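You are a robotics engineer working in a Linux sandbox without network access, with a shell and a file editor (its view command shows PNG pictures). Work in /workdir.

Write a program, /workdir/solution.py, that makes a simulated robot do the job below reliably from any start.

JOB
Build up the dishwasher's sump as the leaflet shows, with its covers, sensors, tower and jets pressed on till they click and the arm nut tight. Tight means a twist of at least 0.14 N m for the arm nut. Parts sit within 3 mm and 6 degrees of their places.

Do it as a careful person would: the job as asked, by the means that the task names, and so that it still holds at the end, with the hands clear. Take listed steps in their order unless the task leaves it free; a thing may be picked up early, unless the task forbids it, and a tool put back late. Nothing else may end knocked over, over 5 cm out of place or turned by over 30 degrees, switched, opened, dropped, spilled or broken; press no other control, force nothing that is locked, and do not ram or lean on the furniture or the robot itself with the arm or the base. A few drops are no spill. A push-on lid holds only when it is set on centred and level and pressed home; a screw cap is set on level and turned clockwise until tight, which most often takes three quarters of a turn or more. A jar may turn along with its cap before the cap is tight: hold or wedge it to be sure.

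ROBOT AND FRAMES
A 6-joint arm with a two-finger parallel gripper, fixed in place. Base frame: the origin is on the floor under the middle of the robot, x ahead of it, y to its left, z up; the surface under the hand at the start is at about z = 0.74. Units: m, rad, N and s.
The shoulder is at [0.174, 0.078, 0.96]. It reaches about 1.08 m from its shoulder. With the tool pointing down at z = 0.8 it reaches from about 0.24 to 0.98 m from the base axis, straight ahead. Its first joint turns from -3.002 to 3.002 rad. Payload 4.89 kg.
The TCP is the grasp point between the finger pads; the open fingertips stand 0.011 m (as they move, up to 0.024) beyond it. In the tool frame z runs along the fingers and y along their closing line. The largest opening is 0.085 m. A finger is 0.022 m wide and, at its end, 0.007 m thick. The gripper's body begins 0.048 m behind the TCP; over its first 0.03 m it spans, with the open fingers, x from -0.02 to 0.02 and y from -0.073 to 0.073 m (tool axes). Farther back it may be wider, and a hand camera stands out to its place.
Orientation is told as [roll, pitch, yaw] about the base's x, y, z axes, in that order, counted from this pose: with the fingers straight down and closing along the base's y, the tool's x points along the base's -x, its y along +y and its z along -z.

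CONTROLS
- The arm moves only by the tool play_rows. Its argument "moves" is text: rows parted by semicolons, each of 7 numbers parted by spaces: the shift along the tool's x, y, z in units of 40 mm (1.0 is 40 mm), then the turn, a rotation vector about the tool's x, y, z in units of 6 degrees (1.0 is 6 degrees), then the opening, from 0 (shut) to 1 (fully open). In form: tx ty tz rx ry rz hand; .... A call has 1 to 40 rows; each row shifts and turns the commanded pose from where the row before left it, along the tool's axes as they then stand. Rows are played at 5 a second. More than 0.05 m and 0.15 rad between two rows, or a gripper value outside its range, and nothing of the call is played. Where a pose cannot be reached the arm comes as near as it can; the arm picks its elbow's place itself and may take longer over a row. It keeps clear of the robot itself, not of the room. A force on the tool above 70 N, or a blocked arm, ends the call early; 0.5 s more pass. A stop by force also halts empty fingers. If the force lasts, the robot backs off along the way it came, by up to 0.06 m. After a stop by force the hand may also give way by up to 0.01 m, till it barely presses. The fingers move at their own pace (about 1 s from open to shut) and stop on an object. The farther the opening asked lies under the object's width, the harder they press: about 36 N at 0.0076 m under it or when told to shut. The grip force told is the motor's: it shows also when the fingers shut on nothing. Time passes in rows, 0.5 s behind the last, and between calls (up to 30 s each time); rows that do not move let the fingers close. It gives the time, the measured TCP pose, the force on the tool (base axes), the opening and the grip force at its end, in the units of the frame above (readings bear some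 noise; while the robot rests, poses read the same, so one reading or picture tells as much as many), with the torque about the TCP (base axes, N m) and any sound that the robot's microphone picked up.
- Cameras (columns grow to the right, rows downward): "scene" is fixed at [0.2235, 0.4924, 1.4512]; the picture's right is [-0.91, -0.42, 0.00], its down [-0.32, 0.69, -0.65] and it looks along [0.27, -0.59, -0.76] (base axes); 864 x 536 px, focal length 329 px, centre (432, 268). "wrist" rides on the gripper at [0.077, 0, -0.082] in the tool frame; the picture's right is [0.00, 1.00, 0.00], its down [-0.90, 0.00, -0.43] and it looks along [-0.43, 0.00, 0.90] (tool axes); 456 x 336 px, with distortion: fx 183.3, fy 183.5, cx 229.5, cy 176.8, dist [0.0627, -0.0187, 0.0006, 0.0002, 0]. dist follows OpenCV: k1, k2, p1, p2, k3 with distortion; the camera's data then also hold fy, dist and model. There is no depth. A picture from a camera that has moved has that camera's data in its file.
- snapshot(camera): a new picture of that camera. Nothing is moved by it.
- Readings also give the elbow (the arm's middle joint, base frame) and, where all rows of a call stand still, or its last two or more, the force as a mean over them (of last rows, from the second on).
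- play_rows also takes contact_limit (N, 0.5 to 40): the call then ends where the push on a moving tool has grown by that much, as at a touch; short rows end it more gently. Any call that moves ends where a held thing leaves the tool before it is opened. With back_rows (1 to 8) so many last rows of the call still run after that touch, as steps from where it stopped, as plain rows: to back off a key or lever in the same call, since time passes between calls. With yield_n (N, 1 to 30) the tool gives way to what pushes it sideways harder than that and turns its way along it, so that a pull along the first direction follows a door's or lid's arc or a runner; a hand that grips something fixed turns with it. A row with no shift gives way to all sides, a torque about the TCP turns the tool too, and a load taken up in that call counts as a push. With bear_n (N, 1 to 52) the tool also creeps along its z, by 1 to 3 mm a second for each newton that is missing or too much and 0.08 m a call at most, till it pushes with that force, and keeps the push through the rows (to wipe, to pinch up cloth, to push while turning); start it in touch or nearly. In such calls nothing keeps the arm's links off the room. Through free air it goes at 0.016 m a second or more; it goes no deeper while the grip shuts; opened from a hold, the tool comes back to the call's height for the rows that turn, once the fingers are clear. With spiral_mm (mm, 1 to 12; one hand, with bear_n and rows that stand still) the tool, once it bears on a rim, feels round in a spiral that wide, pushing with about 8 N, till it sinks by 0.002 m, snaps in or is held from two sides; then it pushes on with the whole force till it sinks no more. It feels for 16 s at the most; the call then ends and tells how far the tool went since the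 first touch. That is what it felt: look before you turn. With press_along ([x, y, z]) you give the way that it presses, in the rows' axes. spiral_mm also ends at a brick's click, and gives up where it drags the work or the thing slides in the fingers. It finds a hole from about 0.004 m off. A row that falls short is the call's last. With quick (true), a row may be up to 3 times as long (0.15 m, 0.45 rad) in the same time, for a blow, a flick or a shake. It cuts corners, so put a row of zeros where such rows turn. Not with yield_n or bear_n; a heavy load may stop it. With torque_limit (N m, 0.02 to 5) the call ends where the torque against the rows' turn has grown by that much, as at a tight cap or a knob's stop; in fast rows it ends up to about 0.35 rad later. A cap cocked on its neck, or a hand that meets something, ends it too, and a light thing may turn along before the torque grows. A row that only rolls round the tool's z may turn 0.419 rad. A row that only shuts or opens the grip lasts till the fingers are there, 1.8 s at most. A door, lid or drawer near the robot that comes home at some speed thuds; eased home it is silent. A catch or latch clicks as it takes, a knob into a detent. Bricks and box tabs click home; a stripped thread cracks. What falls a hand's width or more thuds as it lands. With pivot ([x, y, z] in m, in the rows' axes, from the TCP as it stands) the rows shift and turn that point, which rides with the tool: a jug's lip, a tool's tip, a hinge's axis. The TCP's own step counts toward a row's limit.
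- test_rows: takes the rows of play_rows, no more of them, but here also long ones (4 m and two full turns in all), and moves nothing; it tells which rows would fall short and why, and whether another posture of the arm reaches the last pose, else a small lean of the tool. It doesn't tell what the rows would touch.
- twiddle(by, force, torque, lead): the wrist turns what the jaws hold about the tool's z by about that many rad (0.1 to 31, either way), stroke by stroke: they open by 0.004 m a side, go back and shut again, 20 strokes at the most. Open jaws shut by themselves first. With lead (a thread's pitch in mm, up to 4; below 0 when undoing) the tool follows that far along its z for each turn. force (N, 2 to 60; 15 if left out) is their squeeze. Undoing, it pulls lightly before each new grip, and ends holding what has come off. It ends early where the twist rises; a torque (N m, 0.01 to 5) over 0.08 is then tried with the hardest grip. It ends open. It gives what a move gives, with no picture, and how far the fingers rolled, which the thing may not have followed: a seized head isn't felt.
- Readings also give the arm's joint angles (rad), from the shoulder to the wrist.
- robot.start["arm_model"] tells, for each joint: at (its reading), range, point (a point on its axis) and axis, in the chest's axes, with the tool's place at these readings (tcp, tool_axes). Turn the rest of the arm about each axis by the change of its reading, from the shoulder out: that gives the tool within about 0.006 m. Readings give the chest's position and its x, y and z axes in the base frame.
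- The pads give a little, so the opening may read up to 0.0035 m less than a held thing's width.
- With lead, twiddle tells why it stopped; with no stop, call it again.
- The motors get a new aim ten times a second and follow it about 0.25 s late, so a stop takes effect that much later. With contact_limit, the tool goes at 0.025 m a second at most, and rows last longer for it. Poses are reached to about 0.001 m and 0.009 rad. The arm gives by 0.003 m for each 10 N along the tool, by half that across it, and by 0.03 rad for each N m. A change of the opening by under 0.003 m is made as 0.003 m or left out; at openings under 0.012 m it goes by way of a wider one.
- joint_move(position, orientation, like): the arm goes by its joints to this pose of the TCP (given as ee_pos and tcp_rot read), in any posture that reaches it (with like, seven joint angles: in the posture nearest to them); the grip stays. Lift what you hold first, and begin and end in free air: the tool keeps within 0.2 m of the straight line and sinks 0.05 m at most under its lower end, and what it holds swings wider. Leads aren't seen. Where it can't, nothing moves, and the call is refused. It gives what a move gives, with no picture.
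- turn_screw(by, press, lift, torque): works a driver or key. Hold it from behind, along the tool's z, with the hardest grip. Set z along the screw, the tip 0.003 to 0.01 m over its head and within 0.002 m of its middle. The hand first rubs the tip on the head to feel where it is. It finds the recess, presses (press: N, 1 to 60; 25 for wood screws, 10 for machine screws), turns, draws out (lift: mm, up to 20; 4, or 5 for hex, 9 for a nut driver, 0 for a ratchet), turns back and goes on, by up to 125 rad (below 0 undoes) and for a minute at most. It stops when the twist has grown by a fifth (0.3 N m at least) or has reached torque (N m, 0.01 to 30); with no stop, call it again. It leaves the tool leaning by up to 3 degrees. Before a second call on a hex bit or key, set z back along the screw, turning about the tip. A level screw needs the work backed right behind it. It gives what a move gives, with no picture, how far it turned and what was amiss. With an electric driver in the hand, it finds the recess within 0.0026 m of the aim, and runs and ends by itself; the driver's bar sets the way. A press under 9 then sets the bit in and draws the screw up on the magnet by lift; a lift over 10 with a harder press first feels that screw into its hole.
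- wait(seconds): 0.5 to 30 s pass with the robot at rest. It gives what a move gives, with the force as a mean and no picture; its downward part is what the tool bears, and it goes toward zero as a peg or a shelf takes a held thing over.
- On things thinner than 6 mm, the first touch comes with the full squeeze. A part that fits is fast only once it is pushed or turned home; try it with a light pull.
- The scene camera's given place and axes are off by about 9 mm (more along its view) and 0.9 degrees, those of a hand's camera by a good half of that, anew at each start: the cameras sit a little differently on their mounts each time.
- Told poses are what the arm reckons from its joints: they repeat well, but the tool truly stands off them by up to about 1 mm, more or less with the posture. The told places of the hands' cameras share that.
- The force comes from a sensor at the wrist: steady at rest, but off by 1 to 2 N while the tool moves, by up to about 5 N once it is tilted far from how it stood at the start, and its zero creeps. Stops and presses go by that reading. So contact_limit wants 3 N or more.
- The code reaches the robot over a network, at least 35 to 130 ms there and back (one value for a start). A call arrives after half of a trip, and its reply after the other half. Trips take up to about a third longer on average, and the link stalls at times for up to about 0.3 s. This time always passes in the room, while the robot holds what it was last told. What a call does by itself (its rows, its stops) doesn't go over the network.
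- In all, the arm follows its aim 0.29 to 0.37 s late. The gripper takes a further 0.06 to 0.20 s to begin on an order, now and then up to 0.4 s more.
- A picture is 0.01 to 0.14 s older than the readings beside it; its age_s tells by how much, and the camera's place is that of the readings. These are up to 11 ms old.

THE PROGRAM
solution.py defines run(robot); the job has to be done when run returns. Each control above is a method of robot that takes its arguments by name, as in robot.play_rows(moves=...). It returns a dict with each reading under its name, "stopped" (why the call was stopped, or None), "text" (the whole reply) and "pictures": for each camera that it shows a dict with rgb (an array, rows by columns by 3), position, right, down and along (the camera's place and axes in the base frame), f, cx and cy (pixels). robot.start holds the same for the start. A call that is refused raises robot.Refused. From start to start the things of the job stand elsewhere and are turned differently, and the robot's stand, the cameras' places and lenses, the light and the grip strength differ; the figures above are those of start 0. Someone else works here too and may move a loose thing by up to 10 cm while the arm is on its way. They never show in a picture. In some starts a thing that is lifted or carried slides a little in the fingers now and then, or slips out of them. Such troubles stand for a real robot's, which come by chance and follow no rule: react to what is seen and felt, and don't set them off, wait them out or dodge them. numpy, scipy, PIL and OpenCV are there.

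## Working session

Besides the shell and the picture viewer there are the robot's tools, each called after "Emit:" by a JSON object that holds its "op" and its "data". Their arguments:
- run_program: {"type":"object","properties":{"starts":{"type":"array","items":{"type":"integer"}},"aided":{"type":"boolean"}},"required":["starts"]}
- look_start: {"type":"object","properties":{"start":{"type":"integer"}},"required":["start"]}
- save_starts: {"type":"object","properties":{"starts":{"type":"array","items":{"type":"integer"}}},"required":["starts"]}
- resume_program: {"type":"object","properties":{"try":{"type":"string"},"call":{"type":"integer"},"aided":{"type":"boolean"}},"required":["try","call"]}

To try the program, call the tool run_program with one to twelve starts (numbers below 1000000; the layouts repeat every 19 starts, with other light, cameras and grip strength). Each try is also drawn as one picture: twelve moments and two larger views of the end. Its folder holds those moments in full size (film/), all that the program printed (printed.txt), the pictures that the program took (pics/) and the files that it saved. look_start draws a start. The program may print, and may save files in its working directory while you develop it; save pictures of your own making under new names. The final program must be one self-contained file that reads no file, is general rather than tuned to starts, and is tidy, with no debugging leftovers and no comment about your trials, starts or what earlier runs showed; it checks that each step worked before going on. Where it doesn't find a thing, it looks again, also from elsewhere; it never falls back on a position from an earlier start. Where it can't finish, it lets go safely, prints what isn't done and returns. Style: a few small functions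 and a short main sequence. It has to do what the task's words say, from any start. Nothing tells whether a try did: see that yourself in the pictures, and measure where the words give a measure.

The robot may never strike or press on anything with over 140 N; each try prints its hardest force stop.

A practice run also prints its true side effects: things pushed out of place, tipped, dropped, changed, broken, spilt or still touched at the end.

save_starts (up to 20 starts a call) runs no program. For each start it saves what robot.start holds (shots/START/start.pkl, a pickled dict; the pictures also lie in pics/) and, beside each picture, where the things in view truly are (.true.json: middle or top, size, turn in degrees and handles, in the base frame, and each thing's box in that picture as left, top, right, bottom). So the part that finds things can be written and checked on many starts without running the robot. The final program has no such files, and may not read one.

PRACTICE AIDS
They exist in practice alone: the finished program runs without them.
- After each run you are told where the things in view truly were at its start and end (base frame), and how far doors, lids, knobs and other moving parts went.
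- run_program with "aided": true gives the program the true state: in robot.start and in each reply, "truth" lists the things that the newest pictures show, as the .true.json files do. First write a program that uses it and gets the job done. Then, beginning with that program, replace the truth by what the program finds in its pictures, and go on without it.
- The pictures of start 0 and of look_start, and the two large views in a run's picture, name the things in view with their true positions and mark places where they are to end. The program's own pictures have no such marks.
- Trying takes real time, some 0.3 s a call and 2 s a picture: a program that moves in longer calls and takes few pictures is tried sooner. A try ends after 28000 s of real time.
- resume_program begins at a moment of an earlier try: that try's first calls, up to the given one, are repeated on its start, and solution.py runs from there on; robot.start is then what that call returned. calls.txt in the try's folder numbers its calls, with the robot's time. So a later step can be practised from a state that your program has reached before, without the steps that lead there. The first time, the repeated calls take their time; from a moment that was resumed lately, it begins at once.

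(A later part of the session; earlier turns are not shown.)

```bash
cd /workdir && cat src/6_steps.py
```

```text
# ---------------------------------------------------------------- taking a part

def hunt(cell, part, near):
    """Looks for a part that is not where it was: first round that point, if there is one, then all over the table."""
    box = cell.box()
    if len(near):
        views = [cell.look_at(near[0] - 40, near[1] + y, 0, 170) for y in (-50, 50)]
        if cell.identify(views, part, np.clip(np.add.outer((-170, 170), near), *box), POOR_MATCH + 0.05):
            return
    views = [cell.look_at(x, y, 0, 190) for x in (box[0, 0] + 110, box[0, 0] + 290) for y in np.linspace(*box[:, 1] + (130, -130), 5)]
    if not cell.identify(views, part, box):
        part.astray = tuple(near if len(near) else box.mean(0))
        raise Trouble("it is nowhere to be seen")


def spots_for(cell, part, pitch=0.0):
    """The roomiest places near the part, on the bare table in front of the trays, with its axis at that pitch."""
    (front, right), (_, left) = cell.box()
    things, places = cell.standing(part), []
    for x, y in product((front + 40, front), np.arange(right + 240, left - 240, 50)):
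        turns = [centred(part, frame(yaw=yaw, pitch=pitch), np.array([x, y, 0])) for yaw in range(0, 360, 45)]
        turns = [frame(z=-carry(turn, part.shape.corners)[:, 2].min()) @ turn for turn in turns if not part.wide or abs(turn[0, 0]) < 0.1]
        rim = carry(turns[0], part.shape.corners)
        room = min(thing.shape.distance(carry(np.linalg.inv(thing.place), rim)).min() for thing in things)
        places.append((np.hypot(*middle(part)[:2] - (x, y)) + 50 * max(45 - room, 0), turns))
    return [turn for _, turns in sorted(places, key=lambda found: found[0])[:2] for turn in turns]


def goals_for(cell, part):
    """Where the part may go next, as (cost, place, home): its seat, or else a spot where it comes to lie better."""
    goals = [(0, cell.seat_of(part, turn), True) for turn in range(0, 360, part.period or 15)]
    righting = min(0.7 * np.degrees(np.arctan2(part.shape.prisms[0, 2], part.shape.middle[2])), 60)
    pitches = [(ASIDE + 15, pitch) for pitch, _ in part.shape.rests() if pitch < 120] + [(ASIDE + 8, righting)]
    pitches = [(cost, sign * pitch) for cost, pitch in pitches for sign in (1, -1) if tilt(part.place) > 20 and not part.wide]
    return goals + [(cost, place, False) for cost, pitch in [(ASIDE, 0), *pitches] for place in spots_for(cell, part, pitch)]


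def plan(cell, part, avoid):
    return choose_grip(part, cell.arm, cell.standing(part) + [cell.leaflet], goals_for(cell, part), avoid)


def mistaken(cell, views, part, score):
    """Whether a loose look-alike fits the part's place better; if so, the two change places."""
    for other in cell.parts:
        if other.colour == part.colour and other.shape is not part.shape and not (other.fitted or other.wide or part.wide):
            rival, place = best_fit(views, other, frame(*middle(part)), cell.ground(), 8)
            if rival > max(score + 0.04, 0.45):
                print("  mistaken", part.name, other.name, round(score, 2), round(rival, 2))  # dev
                part.place, other.place, part.astray = other.place, place, ()
                return True
    return False


def look_closely(cell, part):
    """Corrects the places of the part and its neighbours from above; tells whether it was still where it had been."""
    arm, near = cell.arm, middle(part)
    views, guess = [cell.look()], frame(*near, np.degrees(np.arctan2(*part.place[1::-1, 0])))
    score, place = max(best_fit(views, part, guess, cell.ground(), 12, enough=0.7), snug(views, part, [part.place], [], 4), key=lambda fit: fit[0])
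    if part.astray or score > POOR_MATCH and tilt(place) > 20:
        hover(cell, part, for_viewing(np.array([*near, arm.pose[3] - 70 * np.sign(arm.pose[3] + 0.1), 0])))
        views.append(cell.look())
        score, place = best_fit(views, part, guess, cell.ground(), 12, enough=0.7)
    print("  close", part.name, round(score, 2), place[:3, 3].round(1), round(heading(place), 1), round(tilt(place)), "shift", (middle(part, place) - middle(part)).round(1))  # dev
    part.place, part.astray = place, part.astray and tuple(near[:2])
    if mistaken(cell, views, part, score):
        return False
    doubtful = score < POOR_MATCH + 0.15 * bool(part.astray)
    if doubtful and not cell.identify(views, part, np.clip([near[:2] - 130, near[:2] + 130], *cell.box())):
        hunt(cell, part, near[:2])
        return False
    for other in cell.standing(part):
        if other.seat and not other.fitted and np.linalg.norm(middle(other) - near) < 70:
            better = refine(views, other.shape, other.place, SLIDE)
            other.place = better if match(views, other, better) > CLEAR_MATCH else other.place
    return np.linalg.norm(middle(part) - near) < 3.5


def for_viewing(pose):
    """The pose with the camera no lower than the reach asks."""
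    poses = [np.array([*pose[:4], lean]) for lean in np.linspace(max(pose[4], 0), pose[4], 5)]
    return next(filter(reachable, poses), pose)


def clear_above(cell, part, pose):
    """The pose, raised till the fingers can open and shut freely over the part."""
    pose = raised(pose, top_of(part) + 35 + 0.1 * abs(pose[4]))
    while min(clearance(cell.standing(), pose, gap) for gap in (20, 45, 65, 85)) < 5:
        pose[2] += 4
    return pose


def hover(cell, part, pose):
    pose = clear_above(cell, part, pose)
    if apart(pose, cell.arm.pose).max() > 4:
        cell.travel(pose)


def approach(cell, part, avoid):
    """Hovers over the part until it is seen lying still under the hand; returns the grip for it."""
    for _ in range(6):
        if part.place is None:
            hunt(cell, part, part.astray)
        grip = plan(cell, part, avoid) if tilt(part.place) < 20 else None
        cell.arm.opening = max(grip.opening, 45) if grip else FULL_GAP
        hover(cell, part, for_viewing(grip.pose if grip else np.array([*middle(part), 35, 0])))
        if look_closely(cell, part):
            grip = plan(cell, part, avoid)
            if not grip:
                raise Trouble("the hand has no room to take it")
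            hover(cell, part, grip.pose)
            return grip
    raise Trouble("it does not stay where it was seen")


def holds(arm, part):
    return -4.2 < arm.gap - part.grip.width < 2.5


def squeeze(arm, part):
    arm.grip(part.grip.width - (12 if part.clicks or part.name == NUT or part.wide else 6))


def take(cell, part, grip):
    arm, part.grip = cell.arm, grip
    if arm.opening != grip.opening:
        arm.grip(grip.opening)
    for force in (6, 8):
        if not arm.feel_down(grip.pose, force) or arm.pose[2] < grip.pose[2] + 2:
            break
    else:
        raise Trouble("the fingers met something on the way down")
    squeeze(arm, part)
    if not holds(arm, part):
        raise Trouble("the fingers did not get hold of it")
    cell.held = part
    grip.hold[:3, 3] += (grip.pose[:3] - arm.pose[:3]) @ arm.tool[:3, :3] * (1, 0, 1)


def let_go(cell, part):
    """Opens the fingers a little and draws them up off the part."""
    arm = cell.arm
    part.place, cell.held = arm.tool @ part.grip.hold, None
    arm.ease()
    arm.grip(part.grip.width + 7)
    arm.move((clear_above(cell, part, arm.pose), SLOW))


# ---------------------------------------------------------------- fitting a part

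def assembly(cell):
    """The shape of the sump with all that is on it."""
    prisms, holes = [cell.sump.shape.prisms], [cell.sump.shape.holes]
    for part in cell.parts:
        if part.fitted:
            x, y, z = part.seat
            prisms.append(part.shape.prisms + (z, z, 0, x, y, 0, 0, 0))
            holes.append(part.shape.holes + (z, z, 0, x, y, 0, 0, 0))
    return Shape(np.vstack(prisms), np.vstack(holes))


def refit_sump(cell, view):
    """Corrects the place of the sump and of all on it; returns the change."""
    built = replace(cell.sump, shape=assembly(cell))
    place = refine([view], built.shape, scan([view], built, built.place, 4, 1)[1], SLIDE_AND_TURN)
    score = agreement([view], built.shape, place)[0]
    print("  sump", round(score, 2), (place[:2, 3] - built.place[:2, 3]).round(1), round(heading(place) - heading(built.place), 2))  # dev
    if score < 0.22:
        place = max(place, find_sump([view], built, place[:2, 3]), key=lambda place: agreement([view], built.shape, place)[0])
    change = place @ np.linalg.inv(built.place)
    for thing in [cell.sump] + [part for part in cell.parts if part.fitted]:
        thing.place = change @ thing.place
    return change


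def check_hold(cell, view):
    """Sees whether the part is still in the fingers, and how far it has slid down in them."""
    arm, part = cell.arm, cell.held
    if not holds(arm, part):
        raise Trouble("it slipped out of the fingers")
    place = arm.tool @ part.grip.hold
    seen = scan([view], part, frame(z=-7) @ place, 8, 1, np.eye(3)[2:])[1]
    if agreement([view], part.shape, seen)[0] > agreement([view], part.shape, place)[0] + 0.1:
        part.grip.sag = max(place[2, 3] - seen[2, 3], 0)
    print("  hold", part.name, round(agreement([view], part.shape, place)[0], 2), round(agreement([view], part.shape, seen)[0], 2), round(place[2, 3] - seen[2, 3]), round(part.grip.sag))  # dev
    view.cover(carry(frame(z=-part.grip.sag) @ place, part.shape.corners))


def bring_over_seat(cell, part, goal):
    """Carries the part over its seat and finds that anew; returns the seat's place."""
    for _ in range(3):
        cell.travel(for_viewing(pose_of(goal @ np.linalg.inv(part.grip.hold))))
        view, before = cell.look(), goal
        check_hold(cell, view)
        goal = refit_sump(cell, view) @ goal
        if part.name in JETS:
            refit_spray_arm(cell, view)
            goal[:2, 3] = cell.seat_of(part)[:2, 3]
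        if np.linalg.norm(goal[:3, 3] - before[:3, 3]) < 6:
            return goal
    raise Trouble("the sump does not stay where it was seen")


def lower(cell, part, goal):
    """Lowers the held part onto the goal by touch, trying round about where it catches on a rim."""
    arm = cell.arm
    pose, guided = pose_of(goal @ np.linalg.inv(part.grip.hold)), part.entry - goal[2, 3]
    if abs(pose[4] - arm.pose[4]) > 3:
        cell.travel(pose)
    bottom = pose[2] + (-3 if part.clicks else 0.7)
    pose[2] += part.grip.sag
    height = pose[2] + guided + 5
    for shift in ROUND_ABOUT:
        aim = np.array([*carry(frame(*pose[:4]), np.array([*shift, 0])), *pose[3:]])
        arm.move(*[(raised(arm.pose, height), SLOW)] * int(arm.pose[2] < height), (raised(aim, height), SLOW))
        for force in (5, 8, 12):
            touched = arm.feel_down(raised(aim, bottom), force)
            print("  lowered", part.name, shift, force, round(arm.pose[2] - pose[2], 1))  # dev
            if not touched or arm.pose[2] < pose[2] + 2.2:
                break
        if part.clicks and arm.pose[2] < pose[2] + guided - 1:
            arm.press(25)
        if part.clicks and arm.clicked or arm.pose[2] < pose[2] + np.clip(guided - 3, 7, 9):
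            return
        height = arm.pose[2] + 3.5
    raise Trouble("it does not go down into its place")


def perch(cell, part, goal):
    """Eases the held part onto its stud so lightly that the tower under it stays latched."""
    arm, pose = cell.arm, pose_of(goal @ np.linalg.inv(part.grip.hold))
    arm.move((raised(pose, pose[2] + part.grip.sag + 13), SLOW))
    arm.move((raised(pose, pose[2] + part.grip.sag + (2 if part.name == NUT else 4)), 2))


def push_home(cell, part):
    """Presses on the top of the part, or of what is on it, with the shut fingers; tells whether it clicked."""
    arm, nut = cell.arm, cell.part(NUT)
    cap = nut if part.name == TOWER and nut.fitted else part
    top = np.array([*cap.place[:2, 3], top_of(cap) + finger_reach(0)])
    poses = [np.array([*top, yaw, 0]) for yaw in arm.pose[3] + np.array([0, 45, -45, 90, -90, 180])]
    pose = min(filter(reachable, poses), key=lambda pose: tightness(clearance(cell.standing(cap), pose, 0)))
    arm.opening, arm.clicked = 0, False
    cell.travel(raised(pose, pose[2] + 14))
    arm.feel_down(raised(pose, pose[2] - 4))
    if arm.pose[2] > pose[2] - 3.5:
        arm.press(53)
    print("  pushed", part.name, round(arm.pose[2] - pose[2], 1), arm.clicked)  # dev
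    arm.move((clear_above(cell, cap, pose), SLOW))
    return arm.clicked


def mend(cell):
    """Presses home again what was heard to pop off: the tower first, then the parts nearest to the hand."""
    arm = cell.arm
    for _ in range(3):
        if arm.popped:
            suspects = [part for part in cell.parts if part.fitted and part.clicks and part.name not in JETS]
            suspects.sort(key=lambda part: np.linalg.norm(middle(part) - arm.pose[:3]) * (part.name != TOWER))
            arm.popped = False
            any(push_home(cell, part) for part in suspects[:1 if cell.part(TOWER).fitted else 2])


def resists(arm, zero):
    """Turns the nut on under a firm push; tells whether it stands the twist that counts as tight, with a margin."""
    twists = [0]
    for push in (15, 28, 41):
        arm.bear(push)
    while len(twists) < 16 and max(twists) < 0.22:
        arm.bear(46, roll=5)
        twists.append(arm.twist - zero)
    print("  X tight", np.round(twists, 2))  # dev
    arm.bear(20)
    arm.ease()
    return max(twists) > 0.19


def tighten(cell):
    """Spins the nut tight under the fingertips, as a grip would lever the tower off. One that slides on is not fitted."""
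    arm, nut = cell.arm, cell.part(NUT)
    reach, push, sunk = finger_reach(12) + nut.shape.height, 6, np.inf
    pose = np.array([*nut.place[:2, 3], nut.place[2, 3] + reach + 15, 0, 0])
    pose[3], arm.opening = posture(pose)[1] + 160, 12
    cell.travel(pose)
    for _ in range(18):
        arm.move((raised(pose, nut.place[2, 3] + reach + 2.5), 3))
        zero, snug_fit = arm.twist, sunk < 0.6 and nut.place[2, 3] < 113
        arm.creep(4)
        tight = snug_fit and resists(arm, zero)
        if not snug_fit:
            arm.play([arm.row(roll=23)] * 13, bear_n=push)
        sunk = nut.place[2, 3] + reach - arm.pose[2]
        nut.place[2, 3] = max(arm.pose[2] - reach, 110)
        nut.fitted, push = sunk < 4.5, min(push + 3 * (sunk < 0.6), 20)
        print("  X spin", round(nut.place[2, 3], 1), arm.load().round(1), round(arm.twist - zero, 2), push, arm.popped)  # dev
        if tight or not nut.fitted:
            return arm.move((clear_above(cell, nut, arm.pose), SLOW))
        arm.play([arm.row((0, 0, 5)), arm.row()] + [arm.row(roll=-23)] * int((arm.joints[-1] + 165) // 23))
    raise Failure("the nut does not come tight")


def refit_spray_arm(cell, view):
    """Sees how far the spray arm is turned against the sump, and takes the jets on it along."""
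    spinner = cell.part(SPRAY_ARM)
    tries = [scan([view], spinner, cell.seat_of(spinner, skew), 2, 1) for skew in cell.skew + np.arange(-90, 90, 1.5)]
    place = refine([view], spinner.shape, max(tries, key=lambda found: found[0])[1], SLIDE_AND_TURN)
    cell.skew += wrap(heading(place) - heading(cell.sump.place) - cell.skew, 180)
    print("  skew", round(cell.skew, 2), round(agreement([view], spinner.shape, place)[0], 2), (place[:2, 3] - cell.sump.place[:2, 3]).round(1))  # dev
    spinner.place = cell.seat_of(spinner, cell.skew)
    for jet in cell.parts:
        if jet.name in JETS and jet.place is not None and jet.place[2, 3] > 100 and jet is not cell.held:
            jet.place = cell.seat_of(jet)


def astride(cell, skew, z, turn):
    """The hand's pose astride that blade of the spray arm which has free room below it."""
    place = cell.sump.place @ frame(yaw=wrap(skew, 180)) @ frame(90, 0, z)
    return np.array([*place[:3, 3], wrap(heading(place) + turn), 0])


def turn_spray_arm(cell, goal):
    """Leads the spray arm round to that turn against the sump, with the fingers loosely round a blade."""
    arm = cell.arm
    turn = min((0, 180), key=lambda turn: max(abs(posture(astride(cell, skew, 113, turn))[2]) for skew in (cell.skew, goal)))
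    for _ in range(5):
        arm.opening = 50
        cell.travel(astride(cell, cell.skew, 170, turn))
        view = cell.look()
        refit_sump(cell, view)
        refit_spray_arm(cell, view)
        if abs(wrap(cell.skew - goal, 180)) < 1.6:
            return
        path = np.linspace(wrap(cell.skew, 180), goal, 8)
        arm.move((astride(cell, path[0], 150, turn), FAST), (astride(cell, path[0], 135, turn), SLOW))
        if not arm.feel_down(astride(cell, path[0], 116, turn), 4):
            arm.grip(33)
            arm.move(*[(astride(cell, skew, 116, turn), 5) for skew in path[1:]])
            arm.grip(28)
            arm.grip(45)
            cell.skew += goal - path[0]
        arm.move((raised(arm.pose, 160), 2 * SLOW))
    raise Trouble("the spray arm does not stay as it is turned")


def backed(pose, way):
    return np.array([*carry(hand_frame(pose), np.array([0, 0, -way])), *pose[3:]])


def pinch_plan(cell, jet):
    """A turn of the spray arm, and a pose of the hand on its side with the jet and the blade between the pads."""
    things = [thing for thing in cell.standing(jet) if thing.name not in (SPRAY_ARM, *JETS) or not thing.fitted]
    now = wrap(cell.skew, 180)

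    def crowding(skew, slant, roll):
        tip = cell.sump.place @ frame(yaw=cell.skew + skew - now) @ frame(*jet.seat)
        inward = heading(tip) + 180 * (jet.seat[0] > 0)
        pose = backed(np.array([*tip[:2, 3], 108, wrap(inward + slant - roll), 0, roll]), 10)
        way = [pose, backed(pose, 25), *(raised(backed(pose, 50), z) for z in (108, 140, 200, 260, 380))]
        if not all(map(reachable, way)):
            return np.inf, None
        room = min(clearance(things + [cell.leaflet], step, PINCH_GAP) for step in way)
        return tightness(room - 3) + abs(fifth_joint(pose) + 70) / 100, (skew, pose)

    options = product((now, *range(-80, 81, 20)), range(-90, 91, 10), (90, -90))
    return cheapest([(2 * (skew != now) + abs(skew) / 40, skew, *rest) for skew, *rest in options], crowding)[1]


def pinch_home(cell, jet):
    """Squeezes the jet onto its stud, as a push from above would lever the tower off; tells whether it clicked."""
    arm = cell.arm
    for _ in range(4):
        skew, pose = pinch_plan(cell, jet)
        if abs(wrap(skew - cell.skew, 180)) < 1.6:
            break
        turn_spray_arm(cell, skew)
    else:
        raise Trouble("the hand has no room to squeeze it on")
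    ready, upright = backed(pose, 50), within_reach([*pose[:2], 380, 0, 0])
    arm.opening, arm.clicked = PINCH_GAP, False
    cell.travel(upright)
    arm.swing(raised(ready, 380))
    if arm.glide(raised(ready, 150), FAST) and arm.glide(ready, SLOW) and arm.glide(pose, 5, contact_limit=4):
        cell.look()  # dev
        zero = arm.force  # dev
        arm.play([[0] * 6 + [gap] for gap in (36, 32, 29, 26, 22, 15, 0, 0, 0)])
        print("X pinch", pose.round(), arm.clicked, arm.popped, round(arm.gap, 1), (arm.force - zero).round(1), round(arm.tool[2, 3], 1))  # dev
        cell.look()  # dev
        arm.grip(PINCH_GAP)
    arm.glide(ready, SLOW)
    arm.glide(raised(ready, 380), FAST)
    arm.swing(upright)
    return arm.clicked


def sits_right(cell, part):
    """Looks whether the part is in its seat and turned the right way."""
    view, fits = cell.look(), []
    seat = min((cell.seat_of(part, turn) for turn in range(0, 360, part.period or 360)),
               key=lambda seat: abs(wrap(heading(seat) - heading(part.place))))
    for span, penalty in ((1, 0), (10, 0.12)):
        tries = [scan([view], part, turned(seat, yaw), span, 1) for yaw in (range(-15, 16, 3) if part.period else [0])]
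        place = refine([view], part.shape, max(tries, key=lambda found: found[0])[1], SLIDE_AND_TURN if part.period else SLIDE)
        fits.append((agreement([view], part.shape, place)[0] - penalty, change_between(seat, place), penalty))
    score, off, wide = max(fits, key=lambda fit: fit[0])
    print("  seated", part.name, round(score, 2), off[[0, 1, 5]].round(1), wide)  # dev
    there = score > 0.1 and (not wide or np.hypot(*off[:2]) < 2.4)
    part.place = turned(seat, off[5]) if there else seat @ nudged(np.eye(4), off)
    return there and (abs(off[5]) < 3.5 or part.name == SPRAY_ARM)


def fit(cell, part, goal):
    """Sets the held part into its seat and makes it fast there."""
    arm = cell.arm
    goal = bring_over_seat(cell, part, goal)
    arm.clicked = False
    (perch if part.name in (NUT, *JETS) else lower)(cell, part, goal)
    let_go(cell, part)
    part.place = goal
    if part.clicks and arm.clicked and not arm.popped:
        part.fitted = True
    else:
        settle(cell, part)


def settle(cell, part):
    """Counts the part as fitted if it is seen in its seat and, where it has to, clicks home there."""
    if not cell.arm.clicked and cell.part(TOWER).fitted and part.name != NUT:
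        mend(cell)
    if not sits_right(cell, part):
        raise Trouble("it does not sit right")
    if part.clicks and not (pinch_home if part.name in JETS else push_home)(cell, part):
        raise Trouble("it does not click home")
    part.fitted = True


def set_aside(cell, part, goal):
    """Sets the held part down on the table, where it may tip or roll into a new rest."""
    arm, pose = cell.arm, pose_of(goal @ np.linalg.inv(part.grip.hold))
    cell.travel(pose)
    arm.move((raised(pose, min(pose[2] + 35, arm.pose[2])), SLOW))
    arm.feel_down(raised(pose, pose[2] - 2), 4)
    let_go(cell, part)
    part.place, part.astray = goal, tuple(middle(part, goal)[:2])


def recover(cell):
    """Gets the hand free and empty after a step that failed."""
    arm, part = cell.arm, cell.held
    arm.ease()
    if part and holds(arm, part):
        part.place = arm.tool @ part.grip.hold
        spot = min(spots_for(cell, part), key=lambda spot: abs(heading(spot @ np.linalg.inv(part.grip.hold))))
        return set_aside(cell, part, spot if part.grip.home else part.grip.goal)
    if part:
        part.place, part.astray, cell.held = None, tuple(arm.pose[:2]), None
    arm.grip(max(arm.opening, arm.gap + 6))
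    arm.move((raised(arm.pose, arm.pose[2] + 30), SLOW))


def install(cell, part):
    """Takes the part and fits it, trying anew after whatever goes wrong."""
    avoid, upset = [], False
    for _ in range(12):
        grip = None
        try:
            if upset:
                recover(cell)
            upset = False
            grip = approach(cell, part, avoid)
            print("  grip", part.name, grip.pose.round(1), grip.opening, grip.home, pose_of(grip.goal @ np.linalg.inv(grip.hold)).round(), grip.hold[:3, 3].round(1), round(tilt(grip.goal)))  # dev
            take(cell, part, grip)
            avoid, grip = [], None
            (fit if part.grip.home else set_aside)(cell, part, part.grip.goal)
        except Trouble as trouble:
            print(f"{part.name}: {trouble}")
            avoid += [grip.pose[3]] if grip else []
            upset, part.astray = True, part.astray if part.place is None else tuple(middle(part)[:2])
        if part.fitted and part.name == NUT:
            persist(cell, tighten)
        if part.fitted:
            return persist(cell, mend)
    raise Failure(f"the {part.name} could not be fitted")


def square_up(cell):
    """Turns the spray arm as the leaflet shows it."""
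    turn_spray_arm(cell, 0)
    mend(cell)


def persist(cell, step):
    for _ in range(3):
        try:
            return step(cell)
        except Trouble as trouble:
            print(f"{step.__name__}: {trouble}")
            recover(cell)
    raise Failure(f"the step {step.__name__} did not work out")


def run(robot):
    cell = Cell(robot)
    try:
        persist(cell, survey)
        for part in cell.parts:
            install(cell, part)
            if part.name in (NUT, JETS[-1]):
                persist(cell, square_up)
        print("The sump is built up.")
    except (Trouble, Failure, robot.Refused) as trouble:
        print(f"Stopped: {trouble}. Not fitted: {', '.join(part.name for part in cell.parts if not part.fitted) or 'none'}.")
    with suppress(Trouble, robot.Refused):
        recover(cell)
        cell.arm.move((raised(cell.arm.pose, max(cell.arm.pose[2], 230)), 2 * SLOW))
```

```bash
cd /workdir && cat src/0_head.py src/3_arm.py src/5_cell.py
```

```text
"""Builds up the dishwasher sump with the wrist camera and the force sensor.

Lengths are in mm with z counted from the table top, angles in degrees. A hand pose is
(x, y, z, yaw, lean): the closing line stays level, and a positive lean raises the camera.
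A sixth number, 90 or -90, rolls the hand onto its side, so that the closing line is upright.
"""
from contextlib import suppress
from dataclasses import dataclass, replace
from functools import cached_property, lru_cache
from itertools import product

import cv2
import numpy as np
from scipy.optimize import least_squares
from scipy.spatial.transform import Rotation

TABLE = np.array([0.0, 0.0, 740.0])
SHOULDER = np.array([60.0, 0.0, 220.0])
GIVE = 0.12, 0.4  # mm that the hand is told to go on into a contact for each N, sideways and downwards
FAST, SLOW = 42.0, 12.0  # mm a row
FULL_GAP, PINCH_GAP = 85.0, 41
WOOD = (1.175, 1.0, 0.79)
NUT, SPRAY_ARM, TOWER, JETS = "arm nut", "spray arm", "spray tower", ("first end jet", "second end jet")
CLEAR_MATCH, POOR_MATCH = 0.55, 0.3
ASIDE = 15  # the least cost of a grip that only leads to a spot on the table
ROUND_ABOUT = [(0, 0), (1.7, 0), (-1.7, 0), (0, 1.6), (0, -1.6), (3.4, 0), (-3.4, 0), (5, 0), (-5, 0)]


class Trouble(Exception):
    """A step did not work out and may be tried anew."""


class Failure(Exception):
    """The job can't be finished."""


# ---------------------------------------------------------------- frames

def frame(x=0.0, y=0.0, z=0.0, yaw=0.0, pitch=0.0):
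    c, s, k, t = np.cos(np.radians(yaw)), np.sin(np.radians(yaw)), np.cos(np.radians(pitch)), np.sin(np.radians(pitch))
    return np.array([[c * k, -s, c * t, x], [s * k, c, s * t, y], [-t, 0, k, z], [0, 0, 0, 1]])


def rolled(angle):
    return frame(yaw=-90) @ frame(pitch=angle) @ frame(yaw=90)


def hand_frame(pose):
    tool = frame(*pose[:5]) @ np.diag([-1.0, 1.0, -1.0, 1.0])
    return tool if len(pose) == 5 else tool @ rolled(-pose[5])


def pose_of(tool):
    """The hand pose of a tool frame."""
    yaw = np.degrees(np.arctan2(-tool[0, 1], tool[1, 1]))
    return np.array([*tool[:3, 3], yaw, np.degrees(np.arctan2(tool[2, 0], -tool[2, 2]))])


def carry(place, points):
    return points @ place[:3, :3].T + place[:3, 3]


def heading(place):
    return np.degrees(np.arctan2(-place[0, 1], place[1, 1]))


def wrap(angle, period=360.0):
    return (angle + period / 2) % period - period / 2


def apart(pose, other):
    return np.abs(np.append(pose[:3] - other[:3], wrap(pose[3:] - other[3:])))


def raised(pose, z):
    return np.array([*pose[:2], z, *pose[3:]])


# ---------------------------------------------------------------- arm

def posture(pose):
    """How far the arm is stretched (1 is the most that is used), its first and last joint, and its wrist's housings."""
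    tool = hand_frame(pose)
    along = tool[:3, 2]
    wrist = tool[:3, 3] - 242 * along - SHOULDER
    first = np.arctan2(wrist[1], wrist[0]) - np.arcsin(134 / np.hypot(*wrist[:2]))
    side = np.array([-np.sin(first), np.cos(first), 0])
    out = np.array([-along[2] * side[1], along[2] * side[0], along[0] * side[1] - along[1] * side[0]])
    out = out / np.linalg.norm(out) if len(pose) == 5 else np.array([0, 0, -1.0])
    last = np.arctan2(out @ tool[:3, 1], -out @ tool[:3, 0])
    housings = np.array([wrist, wrist - 100 * out, wrist - 100 * out - 134 * side])
    return np.linalg.norm(housings[2]) / 803, np.degrees(first), np.degrees(last), housings + SHOULDER


def fifth_joint(pose):
    return 90.0 if len(pose) == 5 else wrap(pose[3] + pose[5] - posture(pose)[1] - 90)


def reachable(pose):
    stretch, _, last, _ = posture(pose)
    return stretch <= 1 and abs(last) <= 166 and (len(pose) == 5 or 25 < abs(fifth_joint(pose)) < 145)


def within_reach(pose):
    """The pose, drawn towards the robot as far as the arm needs it."""
    pose = np.array(pose, float)
    while posture(pose)[0] > 1.005:
        pose[:2] *= 0.997
    return pose


class Arm:
    def __init__(self, robot):
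        self.robot = robot
        self.opening, self.clicked, self.popped = FULL_GAP, False, False
        self.read(robot.start)
        self.aim, self.unloaded = self.tool, self.force

    def read(self, reply):
        self.tool = np.eye(4)
        self.tool[:3, :3] = Rotation.from_euler("xyz", reply["tcp_rot"]).as_matrix() * (-1, 1, -1)
        self.tool[:3, 3] = np.array(reply["ee_pos"]) * 1000 - TABLE
        self.pose = pose_of(self.tool)
        self.gap = reply["finger_gap"] * 1000
        self.force, self.twist = np.array(reply["force"]), reply["wrist_torque"][2]
        self.joints = np.degrees(reply["joint angles"])
        self.stopped = reply["stopped"]
        heard = reply["text"].partition("heard")[2]
        self.popped |= "pop" in heard
        self.clicked = "snap" in heard or "click" in heard or self.clicked and "pop" not in heard

    def play(self, rows, **options):
        """Plays rows of (shift in mm, turn in degrees, opening in mm); tells whether all were played."""
        gripping = self.gap > self.opening + 1.5
        for batch in (np.array(rows[i:i + 40], float) for i in range(0, len(rows), 40)):
            moves = ";".join(" ".join(f"{value:.5f}" for value in row) for row in batch / (40, 40, 40, 6, 6, 6, FULL_GAP))
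            self.read(self.robot.play_rows(moves=moves, **options))
            for row in batch:
                self.aim = self.aim @ nudged(np.eye(4), row[:6])
            if self.stopped or "bear_n" in options:
                self.aim = self.tool
            if gripping and self.stopped and "left the tool" in self.stopped:
                raise Trouble("it slipped out of the fingers")
            if self.stopped:
                return False
        return True

    def rows_through(self, legs):
        """Rows along straight legs (pose, mm a row), turning the way that the last joint allows."""
        rows, tool, start, roll = [], self.aim, pose_of(self.aim), self.joints[0] - self.joints[-1]
        for pose, step in legs:
            _, first, last, _ = posture(pose)
            way = pose - start
            way[3] = first - last - roll + wrap(way[3] - (first - last - roll))
            count = int(max(1, np.ceil(np.linalg.norm(way[:3]) / step), np.ceil(np.hypot(*way[3:]) / 8.2)))
            for i in range(1, count + 1):
                between = hand_frame(within_reach(start + way * i / count))
                rows.append([*change_between(tool, between), self.opening])
                tool = between
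            start, roll = pose, first - last
        return rows

    def move(self, *legs):
        """Moves through free air and comes to rest. The aim is drawn towards the readings, which wander round it."""
        while not self.play(self.rows_through(legs) + [self.row()]):
            if "left the tool" not in self.stopped:
                raise Trouble(f"a move ended early: {self.stopped}")
        self.aim = self.aim @ nudged(np.eye(4), 0.3 * change_between(self.aim, self.tool))
        self.unloaded = self.force

    def swing(self, pose):
        """Goes by the joints to the pose; with the hand on its side, the wrist's housings stay on top."""
        _, first, last, _ = posture(pose)
        second, third = self.joints[[1, 3]]
        like = np.radians([first, second, 0, third, second + third - 90 * (len(pose) > 5), fifth_joint(pose), last])
        tool = hand_frame(pose)
        turn = Rotation.from_matrix(tool[:3, :3] * (-1, 1, -1)).as_euler("xyz")
        self.read(self.robot.joint_move(position=((tool[:3, 3] + TABLE) / 1000).tolist(), orientation=turn.tolist(), like=like.tolist()))
        print("  swung", np.degrees(like).round(), self.joints.round(), change_between(tool, self.tool).round(1))  # dev
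        self.aim = tool

    def glide(self, pose, step, **options):
        """Goes straight to a pose that is turned as the hand is; tells whether it got there."""
        way = change_between(self.aim, hand_frame(pose))
        count = int(np.linalg.norm(way[:3]) / step) + 1
        return self.play([[*way / count, self.opening]] * count + [self.row()], **options)

    def row(self, shift=(0, 0, 0), roll=0.0):
        return [*shift @ self.tool[:3, :3], 0, 0, roll, self.opening]

    def feel_down(self, pose, force=5.0):
        """Goes straight over the pose and slowly down to it; tells whether it touched something on the way."""
        legs = [(raised(pose, max(self.pose[2] - 1, pose[2])), 4), (pose, 4)]
        touched = not self.play(self.rows_through(legs), contact_limit=force)
        if touched and "row's line" in self.stopped:
            self.aim = hand_frame(raised(pose, self.pose[2]))
        return touched

    def load(self):
        return self.force - self.unloaded

    def sink(self, depth):
        """The shift that goes this much deeper into a contact without the arm's give pushing it outwards."""
        return -depth * np.array([*0.06 * self.pose[:2] / np.hypot(*self.pose[:2]), 1])

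    def bear(self, push, roll=0.0):
        """Takes one step towards pressing straight down with that force."""
        load = self.load()
        shift = load * (GIVE[0], GIVE[0], 0) + self.sink(min(push - load[2], 13) * GIVE[1])
        return self.play([self.row(shift / 3, roll / 3)] * 3)

    def creep(self, push):
        """Goes down in small steps until it bears with about that small force."""
        for _ in range(9):
            if self.load()[2] < push - 1.2:
                self.bear(push)

    def press(self, push):
        """Presses down until that force is reached or something clicks, then eases off."""
        for _ in range(7):
            if self.clicked or self.load()[2] > push - 3 or not self.bear(push):
                break
        self.ease()

    def ease(self):
        if np.linalg.norm(self.load()) > 5:
            self.bear(2)

    def grip(self, opening):
        self.opening = float(np.clip(opening, 0, FULL_GAP))
        self.play([self.row()])


# ---------------------------------------------------------------- the work place

class Cell:
    """The arm, its camera and what is known of the things on the table."""

    def __init__(self, robot):
        self.robot, self.arm = robot, Arm(robot)
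        self.mount, self.gain = np.zeros(6), np.ones(3)
        self.sump, self.parts = sump(), parts()
        self.trays, self.fixtures, self.leaflet, self.held = [], [], None, None
        self.skew = 0.0  # of the spray arm against the sump

    def standing(self, but=None):
        """All that stands on the table at a known place."""
        return [thing for thing in [self.sump, *self.trays, *self.fixtures, *self.parts]
                if thing.place is not None and thing not in (but, self.held)]

    def ground(self):
        return [self.sump, *self.trays, *(part for part in self.parts if part.fitted)]

    def seat_of(self, part, turn=0.0):
        return self.sump.place @ frame(yaw=self.skew * (part.name in JETS)) @ frame(*part.seat, turn)

    def look(self):
        picture = self.robot.snapshot(camera="wrist")["pictures"]["wrist"]
        return View(picture, self.arm.tool, self.arm.gap, self.mount, self.gain)

    def part(self, name):
        return next(part for part in self.parts if part.name == name)

    def safe_height(self, pose):
        """The height at which the hand and its load pass over all that stands on the way to the pose."""
        arm, load, way = self.arm, self.held, np.linspace(self.arm.pose, pose, 25)
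        balls = np.vstack([hand_balls(round(gap))[::2] for gap in (arm.gap, arm.opening)]
                          + ([level(carry(load.grip.hold, load.shape.corners), 0)] if load else []))
        points = np.array([carry(hand_frame((0, 0, 0, 0, lean)), balls[:, :3]) for lean in way[::6, 4]])
        sweep, drop = np.hypot(points[..., 0], points[..., 1]) + balls[:, 3] + 40, balls[:, 3] - points[..., 2]
        height = 32 + drop.max()
        for thing in self.standing():
            corners = carry(thing.place, thing.shape.corners)
            away = np.hypot(*(way[:, :2] - corners.mean(0)[:2]).T).min() - np.hypot(*(corners - corners.mean(0))[:, :2].T).max()
            height = max(height, corners[:, 2].max() + drop[sweep > away].max(initial=-np.inf))
        return height + 12

    def travel(self, pose):
        """Goes to the pose over all that stands by the way; with a load it stays that high above it."""
        arm, height = self.arm, self.safe_height(pose)
        if not self.held and apart(pose, arm.pose)[[0, 1, 3, 4]].max() < 4:
            return arm.move((pose, SLOW))
        legs = [(raised(arm.pose, min(height, arm.pose[2] + 24)), SLOW), (raised(arm.pose, height), FAST)]
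        legs = legs * int(arm.pose[2] < height) + [(raised(pose, max(height, pose[2])), FAST)]
        arm.move(*legs, *[(pose, SLOW)] * int(pose[2] < height and not self.held))

    def look_at(self, x, y, yaw, back):
        """A picture with the fingers pointing at this place from so far, leaning as far as the reach asks."""
        self.arm.opening = FULL_GAP
        poses = [np.array([*carry(frame(x, y, 0, yaw, -lean), np.array([0, 0, back])), yaw, -lean]) for lean in range(0, 31, 5)]
        self.travel(next(filter(reachable, poses), within_reach(poses[-1])))
        return self.look()

    def box(self):
        """The corners of the stretch of table where parts may be."""
        middles = np.array([tray.place[:2, 3] for tray in self.trays])
        return np.array([middles.min(0) - (280, 320), middles.max(0) + (175, 320)])

    def identify(self, views, part, box, least=POOR_MATCH):
        """Gives the part the place in the box that looks most like it; tells whether there is one."""
        others = [thing for thing in self.standing(part) if thing in self.parts]
        fits = [(score, place) for score, place in search(views, part, box, self.ground(), others)
                if score > least and distance([self.leaflet], middle(part, place) + (0, 0, 20)) > 0]
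        part.place = fits[0][1] if fits else None
        print("  identify", part.name, [(round(s, 2), p[:3, 3].round().tolist(), round(tilt(p))) for s, p in fits])  # dev
        return bool(fits)


def find_sump(views, thing, near):
    places = [frame(near[0] + x, near[1] + y, 0, yaw) for x in (-70, 0, 70) for y in (-70, 0, 70) for yaw in range(0, 360, 6)]
    best = max((scan(views, thing, place, 39, 3) for place in places), key=lambda found: found[0])[1]
    return refine(views, thing.shape, best, SLIDE_AND_TURN)


def find_trays(cell):
    """Finds both trays from high up; returns the pictures."""
    views = []
    for x, y in ((600, 220), (560, 0), (560, 440), (450, 220)):
        cell.arm.move((np.array([x, y, 360, 0, -12.0]), FAST))
        views.append(cell.look())
        table = np.median(views[0].rgb[10:150].reshape(-1, 3), 0) / WOOD
        views[-1].balance(table.mean() / table)
        cell.trays = []
        for _ in range(2):
            fits = search(views, tray(), np.array([(350, -550), (1100, 950)]), [], cell.trays)
            if fits and fits[0][0] > POOR_MATCH:
                cell.trays.append(replace(tray(), place=fits[0][1]))
        if len(cell.trays) == 2:
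            return views
    raise Trouble("the trays were not found")


def calibrate_on_sump(cell, guess):
    """Fits the camera's mount and white balance to the sump, from four sides; tells whether the sump was there."""
    views = []
    for x, y, yaw in ((0, 10, 90), (20, 70, 0), (20, -70, 0), (0, -10, -90)):
        cell.arm.move((np.array([guess[0, 3] + x, guess[1, 3] + y, 140, yaw, 0]), FAST))
        views.append(cell.look())
    cell.sump.place, cell.mount = calibrate(views, cell.sump, guess)
    deck = carry(cell.sump.place, level(np.array(list(product(range(-90, 70, 8), (-52, 48, 55, 80)))), 20))
    grey = np.median(np.vstack([sample(view.rgb, view.project(deck))[view.shows(deck)] for view in views]), 0)
    cell.gain = grey.mean() / grey
    print("  calibrated", cell.mount.round(2), cell.sump.place[:2, 3].round(1), heading(cell.sump.place).round(1), [round(agreement([v], cell.sump.shape, cell.sump.place)[0], 2) for v in views])  # dev
    return min(agreement([view], cell.sump.shape, cell.sump.place)[0] for view in views) > 0.25


def tray_views(cell):
    views, between = [], np.mean([tray.place[:2, 3] for tray in cell.trays], 0)
    for tray in sorted(cell.trays, key=lambda tray: -tray.place[1, 3]):
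        x, y = tray.place[:2, 3]
        out = np.sign(y - between[1])
        views += [cell.look_at(x + dx, y + out * dy, 0, 165) for dx, dy in ((-60, -60), (40, 20), (-40, 170))]
    return views


def survey(cell):
    """Finds the trays, the sump, the leaflet and the loose parts."""
    for _ in range(3):
        views = find_trays(cell)
        between = np.mean([tray.place[:2, 3] for tray in cell.trays], 0)
        if calibrate_on_sump(cell, find_sump(views, cell.sump, between - (30, 0))):
            break
    else:
        raise Trouble("the sump was not found")
    wall = Shape([(0, 310, 0, 50, 0, 50, abs(cell.trays[0].place[1, 3] - between[1]))])
    cell.leaflet = Thing("leaflet", wall, place=frame(between[0] + 172, between[1], 0, 0, 15))
    views = tray_views(cell)
    for tray in cell.trays:
        tray.place = refine(views, tray.shape, scan(views, tray, tray.place, 20, 2)[1], SLIDE_AND_TURN)
    sockets, rails = cell.fixtures = holders(), rack()
    sockets.place, rails.place = max(((turned(one.place, yaw), turned(other.place, yaw + round(heading(one.place) - heading(other.place), -1)))
                                      for one, other in (cell.trays, cell.trays[::-1]) for yaw in (0, 180)),
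                                     key=lambda places: agreement(views, sockets.shape, places[0])[0])
    print("  trays", [(t.place[:2, 3].round(1).tolist(), round(heading(t.place), 1)) for t in [*cell.trays, sockets, rails]])  # dev
    identify_all(cell, views)


def identify_all(cell, views):
    """Places first the parts that are plain to see, the large before the small, and then the rest."""
    for least, part in product((0.45, POOR_MATCH), sorted(cell.parts, key=lambda part: -part.shape.radius)):
        if part.place is None:
            cell.identify(views, part, cell.box(), least)
```

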